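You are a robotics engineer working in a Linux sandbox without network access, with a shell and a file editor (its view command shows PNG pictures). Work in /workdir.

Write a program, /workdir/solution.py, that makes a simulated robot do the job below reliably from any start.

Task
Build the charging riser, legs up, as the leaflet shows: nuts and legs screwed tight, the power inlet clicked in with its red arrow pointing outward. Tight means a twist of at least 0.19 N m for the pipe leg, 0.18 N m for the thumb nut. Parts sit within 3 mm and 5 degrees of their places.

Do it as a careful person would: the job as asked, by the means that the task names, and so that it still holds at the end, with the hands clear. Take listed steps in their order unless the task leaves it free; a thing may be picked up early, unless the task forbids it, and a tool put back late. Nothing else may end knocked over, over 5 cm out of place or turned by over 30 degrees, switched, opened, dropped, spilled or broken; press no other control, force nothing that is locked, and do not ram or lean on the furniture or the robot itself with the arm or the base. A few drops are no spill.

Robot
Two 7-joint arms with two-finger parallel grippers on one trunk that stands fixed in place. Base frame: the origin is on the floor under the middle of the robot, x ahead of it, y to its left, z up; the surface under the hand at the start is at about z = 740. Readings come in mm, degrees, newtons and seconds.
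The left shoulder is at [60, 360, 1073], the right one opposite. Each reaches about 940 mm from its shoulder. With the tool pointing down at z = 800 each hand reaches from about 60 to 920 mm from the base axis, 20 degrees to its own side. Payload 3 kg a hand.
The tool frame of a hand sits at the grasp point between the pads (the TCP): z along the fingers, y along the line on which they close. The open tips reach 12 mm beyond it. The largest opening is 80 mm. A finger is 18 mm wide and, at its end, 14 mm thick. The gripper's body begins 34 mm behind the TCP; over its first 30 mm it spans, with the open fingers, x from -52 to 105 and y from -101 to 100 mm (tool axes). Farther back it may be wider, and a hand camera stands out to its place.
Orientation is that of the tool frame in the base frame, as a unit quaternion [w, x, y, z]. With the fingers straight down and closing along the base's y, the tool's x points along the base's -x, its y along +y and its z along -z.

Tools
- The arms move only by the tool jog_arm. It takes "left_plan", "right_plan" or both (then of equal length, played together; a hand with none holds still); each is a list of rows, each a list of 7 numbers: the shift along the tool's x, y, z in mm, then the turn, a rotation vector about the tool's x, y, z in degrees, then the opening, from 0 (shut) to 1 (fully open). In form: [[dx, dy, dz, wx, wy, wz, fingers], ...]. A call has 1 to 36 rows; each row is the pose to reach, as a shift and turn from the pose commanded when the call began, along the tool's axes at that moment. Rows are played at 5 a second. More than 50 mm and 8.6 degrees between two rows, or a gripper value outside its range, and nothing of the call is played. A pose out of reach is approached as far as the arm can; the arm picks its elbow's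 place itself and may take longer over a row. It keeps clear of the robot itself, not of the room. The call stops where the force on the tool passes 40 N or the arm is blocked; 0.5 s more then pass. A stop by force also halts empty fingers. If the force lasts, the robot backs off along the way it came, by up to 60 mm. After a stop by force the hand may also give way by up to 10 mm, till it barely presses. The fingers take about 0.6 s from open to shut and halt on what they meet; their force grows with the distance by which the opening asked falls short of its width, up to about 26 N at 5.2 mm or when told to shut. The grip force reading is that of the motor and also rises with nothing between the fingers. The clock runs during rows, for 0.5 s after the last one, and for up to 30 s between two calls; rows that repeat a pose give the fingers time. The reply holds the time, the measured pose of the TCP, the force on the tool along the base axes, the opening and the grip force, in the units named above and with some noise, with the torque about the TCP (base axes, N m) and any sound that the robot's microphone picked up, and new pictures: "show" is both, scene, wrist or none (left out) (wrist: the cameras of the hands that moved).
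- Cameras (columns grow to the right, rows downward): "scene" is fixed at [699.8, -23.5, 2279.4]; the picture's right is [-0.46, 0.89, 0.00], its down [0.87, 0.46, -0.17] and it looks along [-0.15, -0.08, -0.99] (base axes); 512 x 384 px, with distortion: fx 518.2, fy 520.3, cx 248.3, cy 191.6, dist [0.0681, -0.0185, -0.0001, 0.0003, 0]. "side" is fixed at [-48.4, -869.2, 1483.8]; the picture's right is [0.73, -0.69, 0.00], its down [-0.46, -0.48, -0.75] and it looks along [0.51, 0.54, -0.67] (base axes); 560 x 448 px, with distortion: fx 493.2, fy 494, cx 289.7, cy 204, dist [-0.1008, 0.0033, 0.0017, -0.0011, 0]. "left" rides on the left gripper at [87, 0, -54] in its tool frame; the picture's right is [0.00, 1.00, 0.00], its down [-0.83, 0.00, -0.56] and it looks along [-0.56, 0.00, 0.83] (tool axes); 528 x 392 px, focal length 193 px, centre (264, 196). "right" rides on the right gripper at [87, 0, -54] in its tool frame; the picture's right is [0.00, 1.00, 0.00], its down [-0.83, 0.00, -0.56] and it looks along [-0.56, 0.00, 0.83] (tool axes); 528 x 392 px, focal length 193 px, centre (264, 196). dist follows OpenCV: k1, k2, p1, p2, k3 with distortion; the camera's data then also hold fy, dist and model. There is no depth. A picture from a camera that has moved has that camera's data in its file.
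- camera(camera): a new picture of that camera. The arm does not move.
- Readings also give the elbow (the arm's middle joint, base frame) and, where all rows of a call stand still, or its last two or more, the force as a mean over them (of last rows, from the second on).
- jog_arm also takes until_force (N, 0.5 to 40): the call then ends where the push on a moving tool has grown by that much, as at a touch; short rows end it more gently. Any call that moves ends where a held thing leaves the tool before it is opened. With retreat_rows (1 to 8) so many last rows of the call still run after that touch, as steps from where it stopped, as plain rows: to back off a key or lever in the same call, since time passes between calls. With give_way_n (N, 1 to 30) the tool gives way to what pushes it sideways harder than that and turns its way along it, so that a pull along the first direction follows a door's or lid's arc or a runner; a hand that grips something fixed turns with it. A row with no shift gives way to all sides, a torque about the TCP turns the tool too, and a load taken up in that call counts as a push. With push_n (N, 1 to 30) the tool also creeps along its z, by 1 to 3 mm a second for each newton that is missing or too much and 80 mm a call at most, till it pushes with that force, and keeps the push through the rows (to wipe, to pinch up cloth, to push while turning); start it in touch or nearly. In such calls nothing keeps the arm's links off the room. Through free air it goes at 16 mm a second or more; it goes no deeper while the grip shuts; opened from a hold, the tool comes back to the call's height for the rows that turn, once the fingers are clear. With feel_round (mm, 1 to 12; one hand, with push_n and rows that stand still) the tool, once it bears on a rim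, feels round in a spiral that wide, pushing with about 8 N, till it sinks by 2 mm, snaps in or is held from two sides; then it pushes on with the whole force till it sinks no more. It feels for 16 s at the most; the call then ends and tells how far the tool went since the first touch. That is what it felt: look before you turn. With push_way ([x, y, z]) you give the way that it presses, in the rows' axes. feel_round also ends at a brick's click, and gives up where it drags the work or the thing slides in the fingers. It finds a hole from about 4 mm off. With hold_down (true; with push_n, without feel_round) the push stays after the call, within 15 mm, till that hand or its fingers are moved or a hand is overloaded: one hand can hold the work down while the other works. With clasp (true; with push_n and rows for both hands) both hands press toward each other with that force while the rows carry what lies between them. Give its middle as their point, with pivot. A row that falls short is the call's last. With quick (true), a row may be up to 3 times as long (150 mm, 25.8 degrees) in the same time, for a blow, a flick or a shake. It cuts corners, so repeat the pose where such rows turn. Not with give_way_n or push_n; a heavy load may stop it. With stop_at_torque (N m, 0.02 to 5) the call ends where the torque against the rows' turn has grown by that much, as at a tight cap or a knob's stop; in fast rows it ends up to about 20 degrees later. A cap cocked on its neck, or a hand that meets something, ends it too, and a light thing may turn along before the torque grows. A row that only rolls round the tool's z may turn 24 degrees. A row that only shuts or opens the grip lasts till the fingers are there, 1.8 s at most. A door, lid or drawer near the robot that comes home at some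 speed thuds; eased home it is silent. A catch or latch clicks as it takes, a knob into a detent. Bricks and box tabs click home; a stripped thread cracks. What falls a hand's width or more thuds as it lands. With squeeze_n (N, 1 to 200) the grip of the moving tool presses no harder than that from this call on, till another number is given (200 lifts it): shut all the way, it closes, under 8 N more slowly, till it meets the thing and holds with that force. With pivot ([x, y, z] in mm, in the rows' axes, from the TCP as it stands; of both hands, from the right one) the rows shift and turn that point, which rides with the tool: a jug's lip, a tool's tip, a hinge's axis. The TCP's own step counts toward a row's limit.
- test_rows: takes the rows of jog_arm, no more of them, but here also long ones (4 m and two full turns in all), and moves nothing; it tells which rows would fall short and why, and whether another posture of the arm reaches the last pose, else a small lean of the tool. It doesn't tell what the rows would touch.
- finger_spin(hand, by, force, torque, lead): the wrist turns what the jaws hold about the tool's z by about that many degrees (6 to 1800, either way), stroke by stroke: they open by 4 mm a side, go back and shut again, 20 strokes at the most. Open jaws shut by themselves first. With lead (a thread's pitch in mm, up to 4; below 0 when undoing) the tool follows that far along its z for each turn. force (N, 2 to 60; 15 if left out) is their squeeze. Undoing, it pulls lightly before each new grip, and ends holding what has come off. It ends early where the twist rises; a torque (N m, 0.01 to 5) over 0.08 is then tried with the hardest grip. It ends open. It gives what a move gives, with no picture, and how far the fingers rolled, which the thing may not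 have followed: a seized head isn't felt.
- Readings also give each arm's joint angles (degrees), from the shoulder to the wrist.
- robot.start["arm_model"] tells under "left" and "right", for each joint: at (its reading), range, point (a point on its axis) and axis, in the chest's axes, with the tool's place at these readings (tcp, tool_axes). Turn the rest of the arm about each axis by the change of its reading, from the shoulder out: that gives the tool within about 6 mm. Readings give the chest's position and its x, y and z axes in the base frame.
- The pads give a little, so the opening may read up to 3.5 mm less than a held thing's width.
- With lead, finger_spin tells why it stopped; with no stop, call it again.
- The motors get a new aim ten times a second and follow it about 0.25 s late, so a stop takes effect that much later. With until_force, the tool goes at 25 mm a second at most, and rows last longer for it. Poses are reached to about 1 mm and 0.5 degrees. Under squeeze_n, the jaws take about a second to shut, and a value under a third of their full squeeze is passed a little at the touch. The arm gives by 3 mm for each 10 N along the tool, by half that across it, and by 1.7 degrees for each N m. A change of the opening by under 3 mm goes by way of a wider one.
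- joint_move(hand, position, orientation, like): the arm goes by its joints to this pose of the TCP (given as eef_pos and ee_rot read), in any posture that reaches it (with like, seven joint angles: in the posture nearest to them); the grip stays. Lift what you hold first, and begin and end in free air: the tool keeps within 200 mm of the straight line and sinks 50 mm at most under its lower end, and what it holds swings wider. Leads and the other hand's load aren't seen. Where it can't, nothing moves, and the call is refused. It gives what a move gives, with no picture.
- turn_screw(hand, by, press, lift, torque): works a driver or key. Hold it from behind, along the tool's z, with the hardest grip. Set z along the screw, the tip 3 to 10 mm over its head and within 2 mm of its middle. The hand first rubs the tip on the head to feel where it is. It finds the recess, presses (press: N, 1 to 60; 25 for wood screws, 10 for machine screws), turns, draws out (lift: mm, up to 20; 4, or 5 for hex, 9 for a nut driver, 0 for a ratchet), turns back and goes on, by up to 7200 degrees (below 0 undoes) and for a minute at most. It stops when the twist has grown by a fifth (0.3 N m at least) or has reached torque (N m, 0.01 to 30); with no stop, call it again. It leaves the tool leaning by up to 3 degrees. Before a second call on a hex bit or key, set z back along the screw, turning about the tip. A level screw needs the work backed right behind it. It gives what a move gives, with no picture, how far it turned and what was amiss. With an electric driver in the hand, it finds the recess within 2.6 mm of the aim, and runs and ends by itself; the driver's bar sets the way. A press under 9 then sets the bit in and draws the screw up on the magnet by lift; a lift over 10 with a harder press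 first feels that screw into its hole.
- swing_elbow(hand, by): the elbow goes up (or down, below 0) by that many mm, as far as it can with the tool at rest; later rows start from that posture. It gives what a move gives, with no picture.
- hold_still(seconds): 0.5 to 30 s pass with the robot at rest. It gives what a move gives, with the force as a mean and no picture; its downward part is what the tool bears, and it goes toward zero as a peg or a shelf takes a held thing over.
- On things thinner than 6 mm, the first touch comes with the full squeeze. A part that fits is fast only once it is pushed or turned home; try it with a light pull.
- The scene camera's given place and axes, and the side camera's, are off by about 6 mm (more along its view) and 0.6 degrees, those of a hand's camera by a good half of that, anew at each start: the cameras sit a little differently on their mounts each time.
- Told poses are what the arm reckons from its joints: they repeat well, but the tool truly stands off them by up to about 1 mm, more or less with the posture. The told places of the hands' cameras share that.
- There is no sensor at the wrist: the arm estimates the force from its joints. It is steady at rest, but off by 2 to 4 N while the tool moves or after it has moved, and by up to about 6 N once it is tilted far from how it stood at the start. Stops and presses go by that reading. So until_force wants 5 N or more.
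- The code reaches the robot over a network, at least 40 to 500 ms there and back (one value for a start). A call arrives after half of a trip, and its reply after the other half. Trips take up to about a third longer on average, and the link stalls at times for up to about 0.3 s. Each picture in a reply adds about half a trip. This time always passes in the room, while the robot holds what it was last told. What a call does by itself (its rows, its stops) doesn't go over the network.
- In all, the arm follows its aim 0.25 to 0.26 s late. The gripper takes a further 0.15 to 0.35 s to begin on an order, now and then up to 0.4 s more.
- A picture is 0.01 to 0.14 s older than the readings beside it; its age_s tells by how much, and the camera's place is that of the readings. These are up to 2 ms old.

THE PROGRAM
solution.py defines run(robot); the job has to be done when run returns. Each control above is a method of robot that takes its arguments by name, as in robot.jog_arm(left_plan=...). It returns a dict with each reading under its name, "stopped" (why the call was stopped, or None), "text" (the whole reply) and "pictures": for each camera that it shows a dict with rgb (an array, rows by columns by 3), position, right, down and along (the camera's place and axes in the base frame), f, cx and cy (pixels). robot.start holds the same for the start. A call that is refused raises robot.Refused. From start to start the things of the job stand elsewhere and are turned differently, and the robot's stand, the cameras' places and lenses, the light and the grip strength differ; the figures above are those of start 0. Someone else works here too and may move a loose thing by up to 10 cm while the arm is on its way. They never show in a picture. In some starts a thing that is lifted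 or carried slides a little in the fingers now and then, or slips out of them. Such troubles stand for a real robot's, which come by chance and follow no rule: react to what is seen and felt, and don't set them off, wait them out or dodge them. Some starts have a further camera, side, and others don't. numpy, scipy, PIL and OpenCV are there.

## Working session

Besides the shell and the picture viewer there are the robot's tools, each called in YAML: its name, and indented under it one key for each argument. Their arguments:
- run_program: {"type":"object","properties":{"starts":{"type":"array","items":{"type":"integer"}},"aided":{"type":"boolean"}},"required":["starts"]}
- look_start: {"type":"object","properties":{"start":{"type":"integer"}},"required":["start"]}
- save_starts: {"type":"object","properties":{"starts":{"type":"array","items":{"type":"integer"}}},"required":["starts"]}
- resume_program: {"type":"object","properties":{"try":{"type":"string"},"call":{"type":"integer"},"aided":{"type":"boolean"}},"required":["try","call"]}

Start 0 reads:
time_s: 0.0
left_eef_pos: [479.7, 73.3, 1045.6]
left_ee_rot: [0.0, -0.001, 1.0, 0.0]
left_force: [0.0, 0.0, 0.0]
left_ft_torque: [0.0, 0.0, 0.0]
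left_opening: 80.0
left_grasp_force: 0.1
left_joint angles: [29.8, -5.1, 4.5, 128.5, 0.5, 56.6, 34.0]
left_elbow: [104.0, 328.0, 1395.0]
right_eef_pos: [529.1, -453.8, 1019.1]
right_ee_rot: [0.001, 0.0, 1.0, 0.0]
right_force: [0.0, 0.0, 0.0]
right_ft_torque: [0.0, 0.0, 0.0]
right_opening: 80.0
right_grasp_force: 0.1
right_joint angles: [-12.0, -8.2, 0.7, 136.2, 0.1, 51.9, -11.4]
right_elbow: [96.0, -367.1, 1397.9]
chest position: [-0.1, -0.3, 1073.1]
chest axes: [[1.0, 0.0004, 0.0], [-0.0004, 1.0, 0.0], [0.0, 0.0, 1.0]]
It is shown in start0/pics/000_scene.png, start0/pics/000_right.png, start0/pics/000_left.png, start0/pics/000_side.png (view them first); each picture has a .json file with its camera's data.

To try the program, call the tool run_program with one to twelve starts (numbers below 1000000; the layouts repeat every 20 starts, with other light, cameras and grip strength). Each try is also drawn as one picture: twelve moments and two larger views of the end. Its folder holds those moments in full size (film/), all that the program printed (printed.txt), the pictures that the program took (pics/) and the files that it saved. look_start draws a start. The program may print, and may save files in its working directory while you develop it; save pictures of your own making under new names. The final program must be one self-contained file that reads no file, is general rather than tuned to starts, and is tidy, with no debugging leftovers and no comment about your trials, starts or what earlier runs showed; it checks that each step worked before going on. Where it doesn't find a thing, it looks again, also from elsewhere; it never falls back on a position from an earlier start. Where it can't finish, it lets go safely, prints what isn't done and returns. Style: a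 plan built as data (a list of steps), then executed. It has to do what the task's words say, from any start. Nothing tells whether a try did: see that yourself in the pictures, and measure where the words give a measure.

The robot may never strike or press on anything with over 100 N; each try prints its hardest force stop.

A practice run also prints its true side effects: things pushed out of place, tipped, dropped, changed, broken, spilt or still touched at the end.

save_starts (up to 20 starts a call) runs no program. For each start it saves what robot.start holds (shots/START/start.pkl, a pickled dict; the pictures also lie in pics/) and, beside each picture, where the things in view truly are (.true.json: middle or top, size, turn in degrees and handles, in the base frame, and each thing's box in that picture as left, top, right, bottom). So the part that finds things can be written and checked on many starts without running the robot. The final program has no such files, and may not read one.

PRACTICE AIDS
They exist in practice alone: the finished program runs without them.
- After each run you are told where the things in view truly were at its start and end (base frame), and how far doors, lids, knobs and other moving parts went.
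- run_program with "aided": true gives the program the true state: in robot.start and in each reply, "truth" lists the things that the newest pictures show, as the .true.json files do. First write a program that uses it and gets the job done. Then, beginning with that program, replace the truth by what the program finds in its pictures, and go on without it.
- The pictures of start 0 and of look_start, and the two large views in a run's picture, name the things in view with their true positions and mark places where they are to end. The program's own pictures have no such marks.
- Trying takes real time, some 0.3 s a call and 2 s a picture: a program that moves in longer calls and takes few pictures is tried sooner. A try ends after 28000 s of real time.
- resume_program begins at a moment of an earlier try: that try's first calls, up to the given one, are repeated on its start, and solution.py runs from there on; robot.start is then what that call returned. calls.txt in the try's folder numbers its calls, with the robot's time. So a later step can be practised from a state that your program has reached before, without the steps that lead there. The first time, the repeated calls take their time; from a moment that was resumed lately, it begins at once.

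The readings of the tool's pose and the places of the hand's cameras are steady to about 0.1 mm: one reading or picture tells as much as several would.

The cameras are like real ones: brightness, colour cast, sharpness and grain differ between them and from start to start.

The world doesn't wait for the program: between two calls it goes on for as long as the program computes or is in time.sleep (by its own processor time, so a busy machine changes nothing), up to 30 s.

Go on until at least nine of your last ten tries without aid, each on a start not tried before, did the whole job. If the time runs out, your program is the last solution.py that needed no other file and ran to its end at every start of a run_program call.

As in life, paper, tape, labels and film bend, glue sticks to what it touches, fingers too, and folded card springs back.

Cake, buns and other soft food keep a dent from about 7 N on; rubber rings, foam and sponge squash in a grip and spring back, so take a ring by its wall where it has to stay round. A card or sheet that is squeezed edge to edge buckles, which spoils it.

```bash
cd /workdir; ls -laR . | head -60; cat start0/pics/*.json; nproc; free -g; python3 --version
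```

```text
.:
total 16
drwxr-xr-x  4 agent agent 4096 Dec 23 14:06 .
drwxr-xr-x 22 root  root  4096 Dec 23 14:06 ..
drwxr-xr-x  2 agent agent 4096 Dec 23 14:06 pics
drwxr-xr-x  3 agent agent 4096 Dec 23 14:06 start0

./pics:
total 8
drwxr-xr-x 2 agent agent 4096 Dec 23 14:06 .
drwxr-xr-x 4 agent agent 4096 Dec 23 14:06 ..

./start0:
total 12
drwxr-xr-x 3 agent agent 4096 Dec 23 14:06 .
drwxr-xr-x 4 agent agent 4096 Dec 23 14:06 ..
drwxr-xr-x 2 agent agent 4096 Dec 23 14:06 pics

./start0/pics:
total 1436
drwxr-xr-x 2 agent agent   4096 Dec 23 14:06 .
drwxr-xr-x 3 agent agent   4096 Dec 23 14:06 ..
-rw-r--r-- 1 agent agent    192 Jan  1  1970 000_left.json
-rw-r--r-- 1 agent agent 334004 Jan  1  1970 000_left.png
-rw-r--r-- 1 agent agent    194 Jan  1  1970 000_right.json
-rw-r--r-- 1 agent agent 335636 Jan  1  1970 000_right.png
-rw-r--r-- 1 agent agent    274 Jan  1  1970 000_scene.json
-rw-r--r-- 1 agent agent 339985 Jan  1  1970 000_scene.png
-rw-r--r-- 1 agent agent    276 Jan  1  1970 000_side.json
-rw-r--r-- 1 agent agent 428703 Jan  1  1970 000_side.png
{"position": [393.5, 73.5, 1098.5], "right": [-0.0011, 1.0, 0.0007], "down": [0.8277, 0.0005, 0.5612], "along": [0.5612, 0.0012, -0.8277], "f": 193.2, "cx": 264.0, "cy": 196.0, "age_s": 0.048}{"position": [441.8, -453.9, 1072.4], "right": [0.0003, 1.0, 0.0005], "down": [0.8268, -0.0006, 0.5625], "along": [0.5625, 0.0002, -0.8269], "f": 193.2, "cx": 264.0, "cy": 196.0, "age_s": 0.032}{"position": [699.8, -23.5, 2279.4], "right": [-0.4622, 0.8868, 0.0], "down": [0.874, 0.4556, -0.1692], "along": [-0.1501, -0.0782, -0.9856], "f": 518.2, "cx": 248.3, "cy": 191.6, "fy": 520.3, "dist": [0.0681, -0.0185, -0.0001, 0.0003, 0], "model": "radial", "age_s": 0.076}{"position": [-48.4, -869.2, 1483.8], "right": [0.7265, -0.6872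, 0.0], "down": [-0.4572, -0.4833, -0.7466], "along": [0.5131, 0.5423, -0.6653], "f": 493.2, "cx": 289.7, "cy": 204.0, "fy": 494.0, "dist": [-0.1008, 0.0033, 0.0017, -0.0011, 0], "model": "radial", "age_s": 0.102}2
               total        used        free      shared  buff/cache   available
Mem:               3           0           3           0           0           3
Swap:              0           0           0
Python 3.13.15
```

View /workdir/start0/pics/000_scene.png

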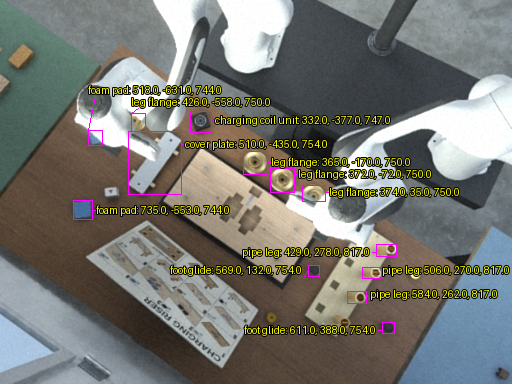

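View /workdir/start0/pics/000_right.png

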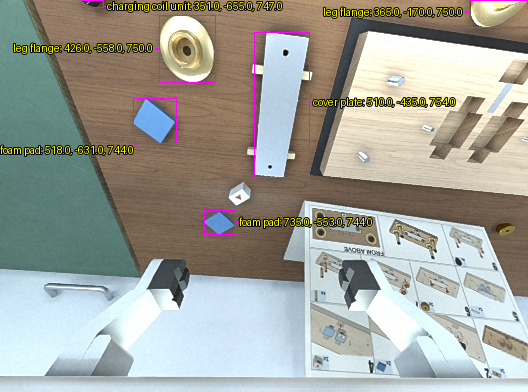

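View /workdir/start0/pics/000_left.png

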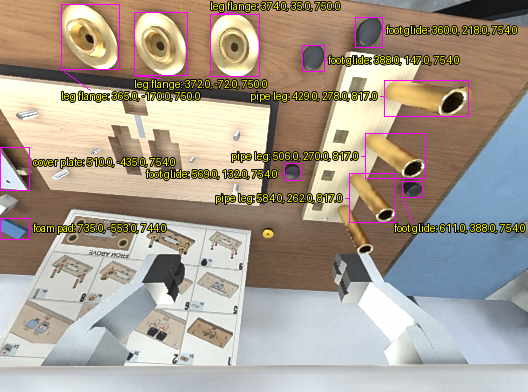

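View /workdir/start0/pics/000_side.png

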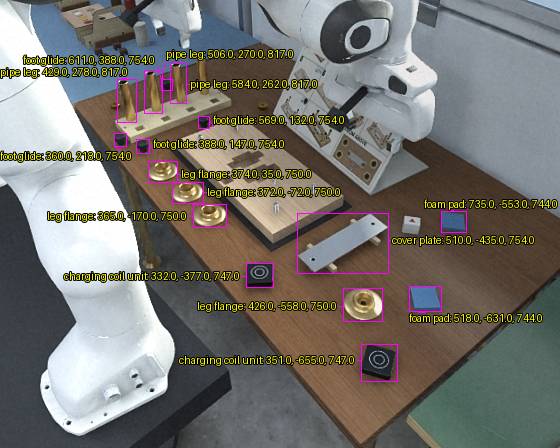

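save_starts:
  starts: [0,1,2,3,4,5,6,7,8,9,10,11,12,13,14,15,16,17,18,19]

```text
shots/0: start.pkl, pics/000_scene.true.json, pics/000_right.true.json, pics/000_left.true.json, pics/000_side.true.json
shots/1: start.pkl, pics/000_scene.true.json, pics/000_right.true.json, pics/000_left.true.json, pics/000_side.true.json
shots/2: start.pkl, pics/000_scene.true.json, pics/000_right.true.json, pics/000_left.true.json, pics/000_side.true.json
shots/3: start.pkl, pics/000_scene.true.json, pics/000_right.true.json, pics/000_left.true.json, pics/000_side.true.json
shots/4: start.pkl, pics/000_scene.true.json, pics/000_right.true.json, pics/000_left.true.json, pics/000_side.true.json
shots/5: start.pkl, pics/000_scene.true.json, pics/000_right.true.json, pics/000_left.true.json, pics/000_side.true.json
shots/6: start.pkl, pics/000_scene.true.json, pics/000_right.true.json, pics/000_left.true.json, pics/000_side.true.json
shots/7: start.pkl, pics/000_scene.true.json, pics/000_right.true.json, pics/000_left.true.json, pics/000_side.true.json
shots/8: start.pkl, pics/000_scene.true.json, pics/000_right.true.json, pics/000_left.true.json, pics/000_side.true.json
shots/9: start.pkl, pics/000_scene.true.json, pics/000_right.true.json, pics/000_left.true.json, pics/000_side.true.json
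shots/10: start.pkl, pics/000_scene.true.json, pics/000_right.true.json, pics/000_left.true.json, pics/000_side.true.json
shots/11: start.pkl, pics/000_scene.true.json, pics/000_right.true.json, pics/000_left.true.json, pics/000_side.true.json
shots/12: start.pkl, pics/000_scene.true.json, pics/000_right.true.json, pics/000_left.true.json, pics/000_side.true.json
shots/13: start.pkl, pics/000_scene.true.json, pics/000_right.true.json, pics/000_left.true.json, pics/000_side.true.json
shots/14: start.pkl, pics/000_scene.true.json, pics/000_right.true.json, pics/000_left.true.json, pics/000_side.true.json
shots/15: start.pkl, pics/000_scene.true.json, pics/000_right.true.json, pics/000_left.true.json, pics/000_side.true.json
shots/16: start.pkl, pics/000_scene.true.json, pics/000_right.true.json, pics/000_left.true.json, pics/000_side.true.json
shots/17: start.pkl, pics/000_scene.true.json, pics/000_right.true.json, pics/000_left.true.json, pics/000_side.true.json
shots/18: start.pkl, pics/000_scene.true.json, pics/000_right.true.json, pics/000_left.true.json, pics/000_side.true.json
shots/19: start.pkl, pics/000_scene.true.json, pics/000_right.true.json, pics/000_left.true.json, pics/000_side.true.json
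```

```bash
cd /workdir; ls -la shots/0 shots/0/pics; for f in shots/0/pics/*.true.json; do echo $f; cat $f; echo; done; python3 -c "
import pickle
d=pickle.load(open('shots/0/start.pkl','rb'))
for k,v in d.items():
    if k=='pictures':
        for c,p in v.items(): print(c,{a:(b if a!='rgb' else b.shape) for a,b in p.items()})
    else: print(k,repr(v))
"; pip list 2>/dev/null
```

```text
shots/0:
total 2544
drwxr-xr-x  3 agent agent    4096 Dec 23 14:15 .
drwxr-xr-x 22 agent agent    4096 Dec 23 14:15 ..
drwxr-xr-x  2 agent agent    4096 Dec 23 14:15 pics
-rw-r--r--  1 agent agent 2589534 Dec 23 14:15 start.pkl

shots/0/pics:
total 1436
drwxr-xr-x 2 agent agent   4096 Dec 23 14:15 .
drwxr-xr-x 3 agent agent   4096 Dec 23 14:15 ..
-rw-r--r-- 1 agent agent    192 Jan  1  1970 000_left.json
-rw-r--r-- 1 agent agent 327346 Jan  1  1970 000_left.png
-rw-r--r-- 1 agent agent   2609 Jan  1  1970 000_left.true.json
-rw-r--r-- 1 agent agent    194 Jan  1  1970 000_right.json
-rw-r--r-- 1 agent agent 340808 Jan  1  1970 000_right.png
-rw-r--r-- 1 agent agent   2442 Jan  1  1970 000_right.true.json
-rw-r--r-- 1 agent agent    274 Jan  1  1970 000_scene.json
-rw-r--r-- 1 agent agent 334996 Jan  1  1970 000_scene.png
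-rw-r--r-- 1 agent agent   2654 Jan  1  1970 000_scene.true.json
-rw-r--r-- 1 agent agent    276 Jan  1  1970 000_side.json
-rw-r--r-- 1 agent agent 420436 Jan  1  1970 000_side.png
-rw-r--r-- 1 agent agent   2739 Jan  1  1970 000_side.true.json
shots/0/pics/000_left.true.json
{"time_s": 0.0, "things": [{"name": "leg flange", "centre": [374.0, 35.0, 750.0], "size": [72.0, 72.0, 20.0], "yaw": -93.0, "tilt": 0, "foot_top_z": [740.0, 760.0], "box": [210, 14, 259, 76]}, {"name": "foot glide", "centre": [388.0, 147.0, 754.0], "size": [30.0, 30.0, 28.0], "yaw": 138.0, "tilt": 0, "foot_top_z": [740.0, 768.0], "box": [302, 45, 324, 71]}, {"name": "leg flange", "centre": [372.0, -72.0, 750.0], "size": [72.0, 72.0, 20.0], "yaw": -102.0, "tilt": 0, "foot_top_z": [740.0, 760.0], "box": [134, 12, 187, 75]}, {"name": "foot glide", "centre": [360.0, 218.0, 754.0], "size": [30.0, 30.0, 28.0], "yaw": -178.0, "tilt": 0, "foot_top_z": [740.0, 768.0], "box": [355, 17, 382, 47]}, {"name": "leg flange", "centre": [365.0, -170.0, 750.0], "size": [72.0, 72.0, 20.0], "yaw": -96.0, "tilt": 0, "foot_top_z": [740.0, 760.0], "box": [61, 4, 119, 69]}, {"name": "foot glide", "centre": [569.0, 132.0, 754.0], "size": [30.0, 30.0, 28.0], "yaw": 32.0, "tilt": 0, "foot_top_z": [740.0, 768.0], "box": [284, 163, 300, 180]}, {"name": "leg flange", "centre": [426.0, -558.0, 750.0], "size": [72.0, 72.0, 20.0], "yaw": 90.0, "tilt": 0, "foot_top_z": [740.0, 760.0]}, {"name": "foot glide", "centre": [611.0, 388.0, 754.0], "size": [30.0, 30.0, 28.0], "yaw": 45.0, "tilt": 0, "foot_top_z": [740.0, 768.0], "box": [402, 181, 422, 197]}, {"name": "charging coil unit", "centre": [332.0, -377.0, 747.0], "size": [50.0, 50.0, 15.0], "yaw": 48.0, "tilt": 0, "foot_top_z": [740.0, 755.0]}, {"name": "foam pad", "centre": [735.0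, -553.0, 744.0], "size": [49.0, 49.0, 9.0], "yaw": -144.0, "tilt": 0, "foot_top_z": [740.0, 749.0], "box": [0, 218, 29, 239]}, {"name": "charging coil unit", "centre": [351.0, -655.0, 747.0], "size": [50.0, 50.0, 15.0], "yaw": -153.0, "tilt": 0, "foot_top_z": [740.0, 755.0]}, {"name": "foam pad", "centre": [518.0, -631.0, 744.0], "size": [49.0, 49.0, 9.0], "yaw": 137.0, "tilt": 0, "foot_top_z": [740.0, 749.0]}, {"name": "cover plate", "centre": [510.0, -435.0, 754.0], "size": [200.0, 54.0, 5.0], "yaw": -6.0, "tilt": 0, "foot_top_z": [752.0, 757.0], "box": [0, 147, 29, 190]}, {"name": "pipe leg", "centre": [429.0, 278.0, 817.0], "size": [27.0, 27.0, 115.0], "yaw": -96.0, "tilt": 0, "foot_top_z": [760.0, 875.0], "box": [384, 80, 468, 116]}, {"name": "pipe leg", "centre": [506.0, 270.0, 817.0], "size": [27.0, 27.0, 115.0], "yaw": -96.0, "tilt": 0, "foot_top_z": [760.0, 875.0], "box": [365, 133, 425, 178]}, {"name": "pipe leg", "centre": [584.0, 262.0, 817.0], "size": [27.0, 27.0, 115.0], "yaw": -96.0, "tilt": 0, "foot_top_z": [760.0, 875.0], "box": [349, 173, 395, 222]}]}
shots/0/pics/000_right.true.json
{"time_s": 0.0, "things": [{"name": "leg flange", "centre": [374.0, 35.0, 750.0], "size": [72.0, 72.0, 20.0], "yaw": -93.0, "tilt": 0, "foot_top_z": [740.0, 760.0]}, {"name": "foot glide", "centre": [388.0, 147.0, 754.0], "size": [30.0, 30.0, 28.0], "yaw": 138.0, "tilt": 0, "foot_top_z": [740.0, 768.0]}, {"name": "leg flange", "centre": [372.0, -72.0, 750.0], "size": [72.0, 72.0, 20.0], "yaw": -102.0, "tilt": 0, "foot_top_z": [740.0, 760.0]}, {"name": "foot glide", "centre": [360.0, 218.0, 754.0], "size": [30.0, 30.0, 28.0], "yaw": -178.0, "tilt": 0, "foot_top_z": [740.0, 768.0]}, {"name": "leg flange", "centre": [365.0, -170.0, 750.0], "size": [72.0, 72.0, 20.0], "yaw": -96.0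, "tilt": 0, "foot_top_z": [740.0, 760.0], "box": [469, 0, 528, 27]}, {"name": "foot glide", "centre": [569.0, 132.0, 754.0], "size": [30.0, 30.0, 28.0], "yaw": 32.0, "tilt": 0, "foot_top_z": [740.0, 768.0]}, {"name": "leg flange", "centre": [426.0, -558.0, 750.0], "size": [72.0, 72.0, 20.0], "yaw": 90.0, "tilt": 0, "foot_top_z": [740.0, 760.0], "box": [159, 15, 215, 82]}, {"name": "foot glide", "centre": [611.0, 388.0, 754.0], "size": [30.0, 30.0, 28.0], "yaw": 45.0, "tilt": 0, "foot_top_z": [740.0, 768.0]}, {"name": "charging coil unit", "centre": [332.0, -377.0, 747.0], "size": [50.0, 50.0, 15.0], "yaw": 48.0, "tilt": 0, "foot_top_z": [740.0, 755.0]}, {"name": "foam pad", "centre": [735.0, -553.0, 744.0], "size": [49.0, 49.0, 9.0], "yaw": -144.0, "tilt": 0, "foot_top_z": [740.0, 749.0], "box": [204, 210, 235, 234]}, {"name": "charging coil unit", "centre": [351.0, -655.0, 747.0], "size": [50.0, 50.0, 15.0], "yaw": -153.0, "tilt": 0, "foot_top_z": [740.0, 755.0], "box": [81, 0, 103, 7]}, {"name": "foam pad", "centre": [518.0, -631.0, 744.0], "size": [49.0, 49.0, 9.0], "yaw": 137.0, "tilt": 0, "foot_top_z": [740.0, 749.0], "box": [133, 98, 176, 143]}, {"name": "cover plate", "centre": [510.0, -435.0, 754.0], "size": [200.0, 54.0, 5.0], "yaw": -6.0, "tilt": 0, "foot_top_z": [752.0, 757.0], "box": [254, 32, 309, 177]}, {"name": "pipe leg", "centre": [429.0, 278.0, 817.0], "size": [27.0, 27.0, 115.0], "yaw": -96.0, "tilt": 0, "foot_top_z": [760.0, 875.0]}, {"name": "pipe leg", "centre": [506.0, 270.0, 817.0], "size": [27.0, 27.0, 115.0], "yaw": -96.0, "tilt": 0, "foot_top_z": [760.0, 875.0]}, {"name": "pipe leg", "centre": [584.0, 262.0, 817.0], "size": [27.0, 27.0, 115.0], "yaw": -96.0, "tilt": 0, "foot_top_z": [760.0, 875.0]}]}
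shots/0/pics/000_scene.true.json
{"time_s": 0.0, "things": [{"name": "leg flange", "centre": [374.0, 35.0, 750.0], "size": [72.0, 72.0, 20.0], "yaw": -93.0, "tilt": 0, "foot_top_z": [740.0, 760.0], "box": [302, 185, 325, 201]}, {"name": "foot glide", "centre": [388.0, 147.0, 754.0], "size": [30.0, 30.0, 28.0], "yaw": 138.0, "tilt": 0, "foot_top_z": [740.0, 768.0]}, {"name": "leg flange", "centre": [372.0, -72.0, 750.0], "size": [72.0, 72.0, 20.0], "yaw": -102.0, "tilt": 0, "foot_top_z": [740.0, 760.0], "box": [270, 168, 294, 192]}, {"name": "foot glide", "centre": [360.0, 218.0, 754.0], "size": [30.0, 30.0, 28.0], "yaw": -178.0, "tilt": 0, "foot_top_z": [740.0, 768.0]}, {"name": "leg flange", "centre": [365.0, -170.0, 750.0], "size": [72.0, 72.0, 20.0], "yaw": -96.0, "tilt": 0, "foot_top_z": [740.0, 760.0], "box": [243, 151, 267, 174]}, {"name": "foot glide", "centre": [569.0, 132.0, 754.0], "size": [30.0, 30.0, 28.0], "yaw": 32.0, "tilt": 0, "foot_top_z": [740.0, 768.0], "box": [308, 265, 319, 276]}, {"name": "leg flange", "centre": [426.0, -558.0, 750.0], "size": [72.0, 72.0, 20.0], "yaw": 90.0, "tilt": 0, "foot_top_z": [740.0, 760.0], "box": [131, 113, 145, 131]}, {"name": "foot glide", "centre": [611.0, 388.0, 754.0], "size": [30.0, 30.0, 28.0], "yaw": 45.0, "tilt": 0, "foot_top_z": [740.0, 768.0], "box": [382, 322, 394, 333]}, {"name": "charging coil unit", "centre": [332.0, -377.0, 747.0], "size": [50.0, 50.0, 15.0], "yaw": 48.0, "tilt": 0, "foot_top_z": [740.0, 755.0], "box": [190, 111, 211, 132]}, {"name": "foam pad", "centre": [735.0, -553.0, 744.0], "size": [49.0, 49.0, 9.0], "yaw": -144.0, "tilt": 0, "foot_top_z": [740.0, 749.0], "box": [73, 200, 92, 219]}, {"name": "charging coil unit", "centre": [351.0, -655.0, 747.0], "size": [50.0, 50.0, 15.0], "yaw": -153.0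, "tilt": 0, "foot_top_z": [740.0, 755.0]}, {"name": "foam pad", "centre": [518.0, -631.0, 744.0], "size": [49.0, 49.0, 9.0], "yaw": 137.0, "tilt": 0, "foot_top_z": [740.0, 749.0], "box": [88, 130, 102, 145]}, {"name": "cover plate", "centre": [510.0, -435.0, 754.0], "size": [200.0, 54.0, 5.0], "yaw": -6.0, "tilt": 0, "foot_top_z": [752.0, 757.0], "box": [128, 131, 181, 194]}, {"name": "pipe leg", "centre": [429.0, 278.0, 817.0], "size": [27.0, 27.0, 115.0], "yaw": -96.0, "tilt": 0, "foot_top_z": [760.0, 875.0], "box": [376, 244, 396, 256]}, {"name": "pipe leg", "centre": [506.0, 270.0, 817.0], "size": [27.0, 27.0, 115.0], "yaw": -96.0, "tilt": 0, "foot_top_z": [760.0, 875.0], "box": [362, 267, 381, 278]}, {"name": "pipe leg", "centre": [584.0, 262.0, 817.0], "size": [27.0, 27.0, 115.0], "yaw": -96.0, "tilt": 0, "foot_top_z": [760.0, 875.0], "box": [347, 291, 366, 303]}]}
shots/0/pics/000_side.true.json
{"time_s": 0.0, "things": [{"name": "leg flange", "centre": [374.0, 35.0, 750.0], "size": [72.0, 72.0, 20.0], "yaw": -93.0, "tilt": 0, "foot_top_z": [740.0, 760.0], "box": [148, 161, 177, 182]}, {"name": "foot glide", "centre": [388.0, 147.0, 754.0], "size": [30.0, 30.0, 28.0], "yaw": 138.0, "tilt": 0, "foot_top_z": [740.0, 768.0], "box": [136, 139, 149, 153]}, {"name": "leg flange", "centre": [372.0, -72.0, 750.0], "size": [72.0, 72.0, 20.0], "yaw": -102.0, "tilt": 0, "foot_top_z": [740.0, 760.0], "box": [172, 182, 203, 203]}, {"name": "foot glide", "centre": [360.0, 218.0, 754.0], "size": [30.0, 30.0, 28.0], "yaw": -178.0, "tilt": 0, "foot_top_z": [740.0, 768.0], "box": [114, 133, 126, 146]}, {"name": "leg flange", "centre": [365.0, -170.0, 750.0], "size": [72.0, 72.0, 20.0], "yaw": -96.0, "tilt": 0, "foot_top_z": [740.0, 760.0], "box": [193, 204, 226, 227]}, {"name": "foot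 glide", "centre": [569.0, 132.0, 754.0], "size": [30.0, 30.0, 28.0], "yaw": 32.0, "tilt": 0, "foot_top_z": [740.0, 768.0], "box": [198, 116, 209, 128]}, {"name": "leg flange", "centre": [426.0, -558.0, 750.0], "size": [72.0, 72.0, 20.0], "yaw": 90.0, "tilt": 0, "foot_top_z": [740.0, 760.0], "box": [343, 288, 382, 321]}, {"name": "foot glide", "centre": [611.0, 388.0, 754.0], "size": [30.0, 30.0, 28.0], "yaw": 45.0, "tilt": 0, "foot_top_z": [740.0, 768.0], "box": [161, 79, 172, 90]}, {"name": "charging coil unit", "centre": [332.0, -377.0, 747.0], "size": [50.0, 50.0, 15.0], "yaw": 48.0, "tilt": 0, "foot_top_z": [740.0, 755.0], "box": [246, 263, 273, 287]}, {"name": "foam pad", "centre": [735.0, -553.0, 744.0], "size": [49.0, 49.0, 9.0], "yaw": -144.0, "tilt": 0, "foot_top_z": [740.0, 749.0], "box": [441, 211, 466, 232]}, {"name": "charging coil unit", "centre": [351.0, -655.0, 747.0], "size": [50.0, 50.0, 15.0], "yaw": -153.0, "tilt": 0, "foot_top_z": [740.0, 755.0], "box": [361, 344, 397, 381]}, {"name": "foam pad", "centre": [518.0, -631.0, 744.0], "size": [49.0, 49.0, 9.0], "yaw": 137.0, "tilt": 0, "foot_top_z": [740.0, 749.0], "box": [409, 286, 441, 311]}, {"name": "cover plate", "centre": [510.0, -435.0, 754.0], "size": [200.0, 54.0, 5.0], "yaw": -6.0, "tilt": 0, "foot_top_z": [752.0, 757.0], "box": [297, 213, 388, 273]}, {"name": "pipe leg", "centre": [429.0, 278.0, 817.0], "size": [27.0, 27.0, 115.0], "yaw": -96.0, "tilt": 0, "foot_top_z": [760.0, 875.0], "box": [117, 79, 136, 122]}, {"name": "pipe leg", "centre": [506.0, 270.0, 817.0], "size": [27.0, 27.0, 115.0], "yaw": -96.0, "tilt": 0, "foot_top_z": [760.0, 875.0], "box": [144, 70, 162, 113]}, {"name": "pipe leg", "centre": [584.0, 262.0, 817.0], "size": [27.0, 27.0, 115.0], "yaw": -96.0, "tilt": 0, "foot_top_z":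 [760.0, 875.0], "box": [170, 63, 186, 103]}]}
stopped None
text 'time_s: 0.0\nleft_eef_pos: [479.7, 73.3, 1045.6]\nleft_ee_rot: [0.0, -0.001, 1.0, 0.0]\nleft_force: [0.0, 0.0, 0.0]\nleft_ft_torque: [0.0, 0.0, 0.0]\nleft_opening: 80.0\nleft_grasp_force: 0.1\nleft_joint angles: [29.8, -5.1, 4.5, 128.5, 0.5, 56.6, 34.0]\nleft_elbow: [104.0, 328.0, 1395.0]\nright_eef_pos: [529.1, -453.8, 1019.1]\nright_ee_rot: [0.001, 0.0, 1.0, 0.0]\nright_force: [0.0, 0.0, 0.0]\nright_ft_torque: [0.0, 0.0, 0.0]\nright_opening: 80.0\nright_grasp_force: 0.1\nright_joint angles: [-12.0, -8.2, 0.7, 136.2, 0.1, 51.9, -11.4]\nright_elbow: [96.0, -367.1, 1397.9]\nchest position: [-0.1, -0.3, 1073.1]\nchest axes: [[1.0, 0.0004, 0.0], [-0.0004, 1.0, 0.0], [0.0, 0.0, 1.0]]'
time_s 0.0
left_eef_pos [479.7, 73.3, 1045.6]
left_ee_rot [0.0, -0.001, 1.0, 0.0]
left_force [0.0, 0.0, 0.0]
left_ft_torque [0.0, 0.0, 0.0]
left_opening 80.0
left_grasp_force 0.1
left_joint angles [29.8, -5.1, 4.5, 128.5, 0.5, 56.6, 34.0]
left_elbow [104.0, 328.0, 1395.0]
right_eef_pos [529.1, -453.8, 1019.1]
right_ee_rot [0.001, 0.0, 1.0, 0.0]
right_force [0.0, 0.0, 0.0]
right_ft_torque [0.0, 0.0, 0.0]
right_opening 80.0
right_grasp_force 0.1
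right_joint angles [-12.0, -8.2, 0.7, 136.2, 0.1, 51.9, -11.4]
right_elbow [96.0, -367.1, 1397.9]
chest position [-0.1, -0.3, 1073.1]
chest axes [[1.0, 0.0004, 0.0], [-0.0004, 1.0, 0.0], [0.0, 0.0, 1.0]]
scene {'position': array([ 699.8,  -23.5, 2279.4]), 'right': array([-0.4622,  0.8868,  0.    ]), 'down': array([ 0.874 ,  0.4556, -0.1692]), 'along': array([-0.1501, -0.0782, -0.9856]), 'f': 518.2, 'cx': 248.3, 'cy': 191.6, 'fy': 520.3, 'dist': array([ 0.0681, -0.0185, -0.0001,  0.0003,  0.    ]), 'model': 'radial', 'age_s': 0.076, 'rgb': (384, 512, 3)}
right {'position': array([ 441.8, -453.9, 1072.4]), 'right': array([3.e-04, 1.e+00, 5.e-04]), 'down': array([ 8.268e-01, -6.000e-04,  5.625e-01]), 'along': array([ 5.625e-01,  2.000e-04, -8.269e-01]), 'f': 193.2, 'cx': 264.0, 'cy': 196.0, 'age_s': 0.032, 'rgb': (392, 528, 3)}
left {'position': array([ 393.5,   73.5, 1098.5]), 'right': array([-1.1e-03,  1.0e+00,  7.0e-04]), 'down': array([8.277e-01, 5.000e-04, 5.612e-01]), 'along': array([ 0.5612,  0.0012, -0.8277]), 'f': 193.2, 'cx': 264.0, 'cy': 196.0, 'age_s': 0.048, 'rgb': (392, 528, 3)}
side {'position': array([ -48.4, -869.2, 1483.8]), 'right': array([ 0.7265, -0.6872,  0.    ]), 'down': array([-0.4572, -0.4833, -0.7466]), 'along': array([ 0.5131,  0.5423, -0.6653]), 'f': 493.2, 'cx': 289.7, 'cy': 204.0, 'fy': 494.0, 'dist': array([-0.1008,  0.0033,  0.0017, -0.0011,  0.    ]), 'model': 'radial', 'age_s': 0.102, 'rgb': (448, 560, 3)}
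arm_model {'left': {'at': [29.81, -5.07, 4.46, 128.45, 0.5, 56.62, 34.01], 'range': [[-164.0, 164.0], [-99.0, 99.0], [-164.0, 164.0], [6.0, 174.0], [-164.0, 164.0], [-33.0, 179.0], [-209.0, 119.0]], 'point': [[60.0, 360.0, 0.0], [60.0, 360.0, 0.0], [35.8, 373.9, 314.8], [103.7, 327.6, 322.0], [406.7, 122.4, 179.5], [406.7, 122.4, 179.5], [479.7, 73.2, 72.5]], 'axis': [[0.0, 0.0, -1.0], [0.4971, 0.8677, 0.0], [0.0766, -0.0439, -0.9961], [0.5629, 0.8265, 0.0069], [-0.6922, 0.4668, 0.5505], [0.5589, 0.8292, -0.0004], [0.0005, 0.0001, 1.0]], 'slides': [False, False, False, False, False, False, False], 'tcp': [479.6, 73.2, -27.5], 'tool_axes': [[-1.0, -0.0005, 0.0005], [-0.0005, 1.0, -0.0001], [-0.0005, -0.0001, -1.0]]}, 'right': {'at': [-12.02, -8.19, 0.67, 136.19, 0.12, 51.94, -11.37], 'range': [[-164.0, 164.0], [-99.0, 99.0], [-164.0, 164.0], [6.0, 174.0], [-164.0, 164.0], [-33.0, 179.0], [-209.0, 119.0]], 'point': [[60.0, -360.0, 0.0], [60.0, -360.0, 0.0], [16.0, -350.6, 312.8], [96.1, -366.7, 324.5], [442.5, -436.5, 153.1], [442.5, -436.5, 153.1], [528.8, -454.0, 46.2]], 'axis': [[0.0, 0.0, 1.0], [0.2082, 0.9781, 0.0], [-0.1393, 0.0296, 0.9898], [0.1968, 0.9804, -0.0017], [0.7724, -0.1561, -0.6157], [0.1981, 0.9802, 0.0], [0.001, -0.0002, -1.0]], 'slides': [False, False, False, False, False, False, False], 'tcp': [528.9, -454.0, -53.8], 'tool_axes': [[-1.0, 0.001, -0.001], [0.001, 1.0, -0.0002], [0.001, -0.0002, -1.0]]}}
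```

```bash
cd /workdir; mkdir -p tmp; python3 -c "
import cv2, scipy, numpy, PIL; print(cv2.__version__, scipy.__version__, numpy.__version__)
import numpy as np
for k in range(0,20,6):
    ims=[cv2.imread(f'shots/{i}/pics/000_scene.png') for i in range(k,min(k+6,20))]
    print([im.shape for im in ims])
    ims=[cv2.resize(im,(640,480),interpolation=cv2.INTER_CUBIC) for im in ims]
    while len(ims)<6: ims.append(np.zeros_like(ims[0]))
    cv2.imwrite(f'tmp/sc{k}.png',np.vstack([np.hstack(ims[:3]),np.hstack(ims[3:])]))
"; python3 -c "import matplotlib; print(matplotlib.__version__)"; python3 -c "import torch"; python3 -c "import numba"; which gcc g++
```

```text
4.12.0 1.16.1 2.3.5
[(384, 512, 3), (384, 512, 3), (384, 512, 3), (384, 512, 3), (384, 512, 3), (384, 512, 3)]
[(384, 512, 3), (384, 512, 3), (384, 512, 3), (384, 512, 3), (384, 512, 3), (384, 512, 3)]
[(384, 512, 3), (384, 512, 3), (384, 512, 3), (384, 512, 3), (384, 512, 3), (384, 512, 3)]
[(384, 512, 3), (384, 512, 3)]Traceback (most recent call last):
  File "<string>", line 1, in <module>
    import matplotlib; print(matplotlib.__version__)
    ^^^^^^^^^^^^^^^^^
ModuleNotFoundError: No module named 'matplotlib'
Traceback (most recent call last):
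  File "<string>", line 1, in <module>
    import torch
ModuleNotFoundError: No module named 'torch'
Traceback (most recent call last):
  File "<string>", line 1, in <module>
    import numba
ModuleNotFoundError: No module named 'numba'
which: no gcc in (/usr/local/sbin:/usr/local/bin:/usr/sbin:/usr/bin:/sbin:/bin)
which: no g++ in (/usr/local/sbin:/usr/local/bin:/usr/sbin:/usr/bin:/sbin:/bin)
```

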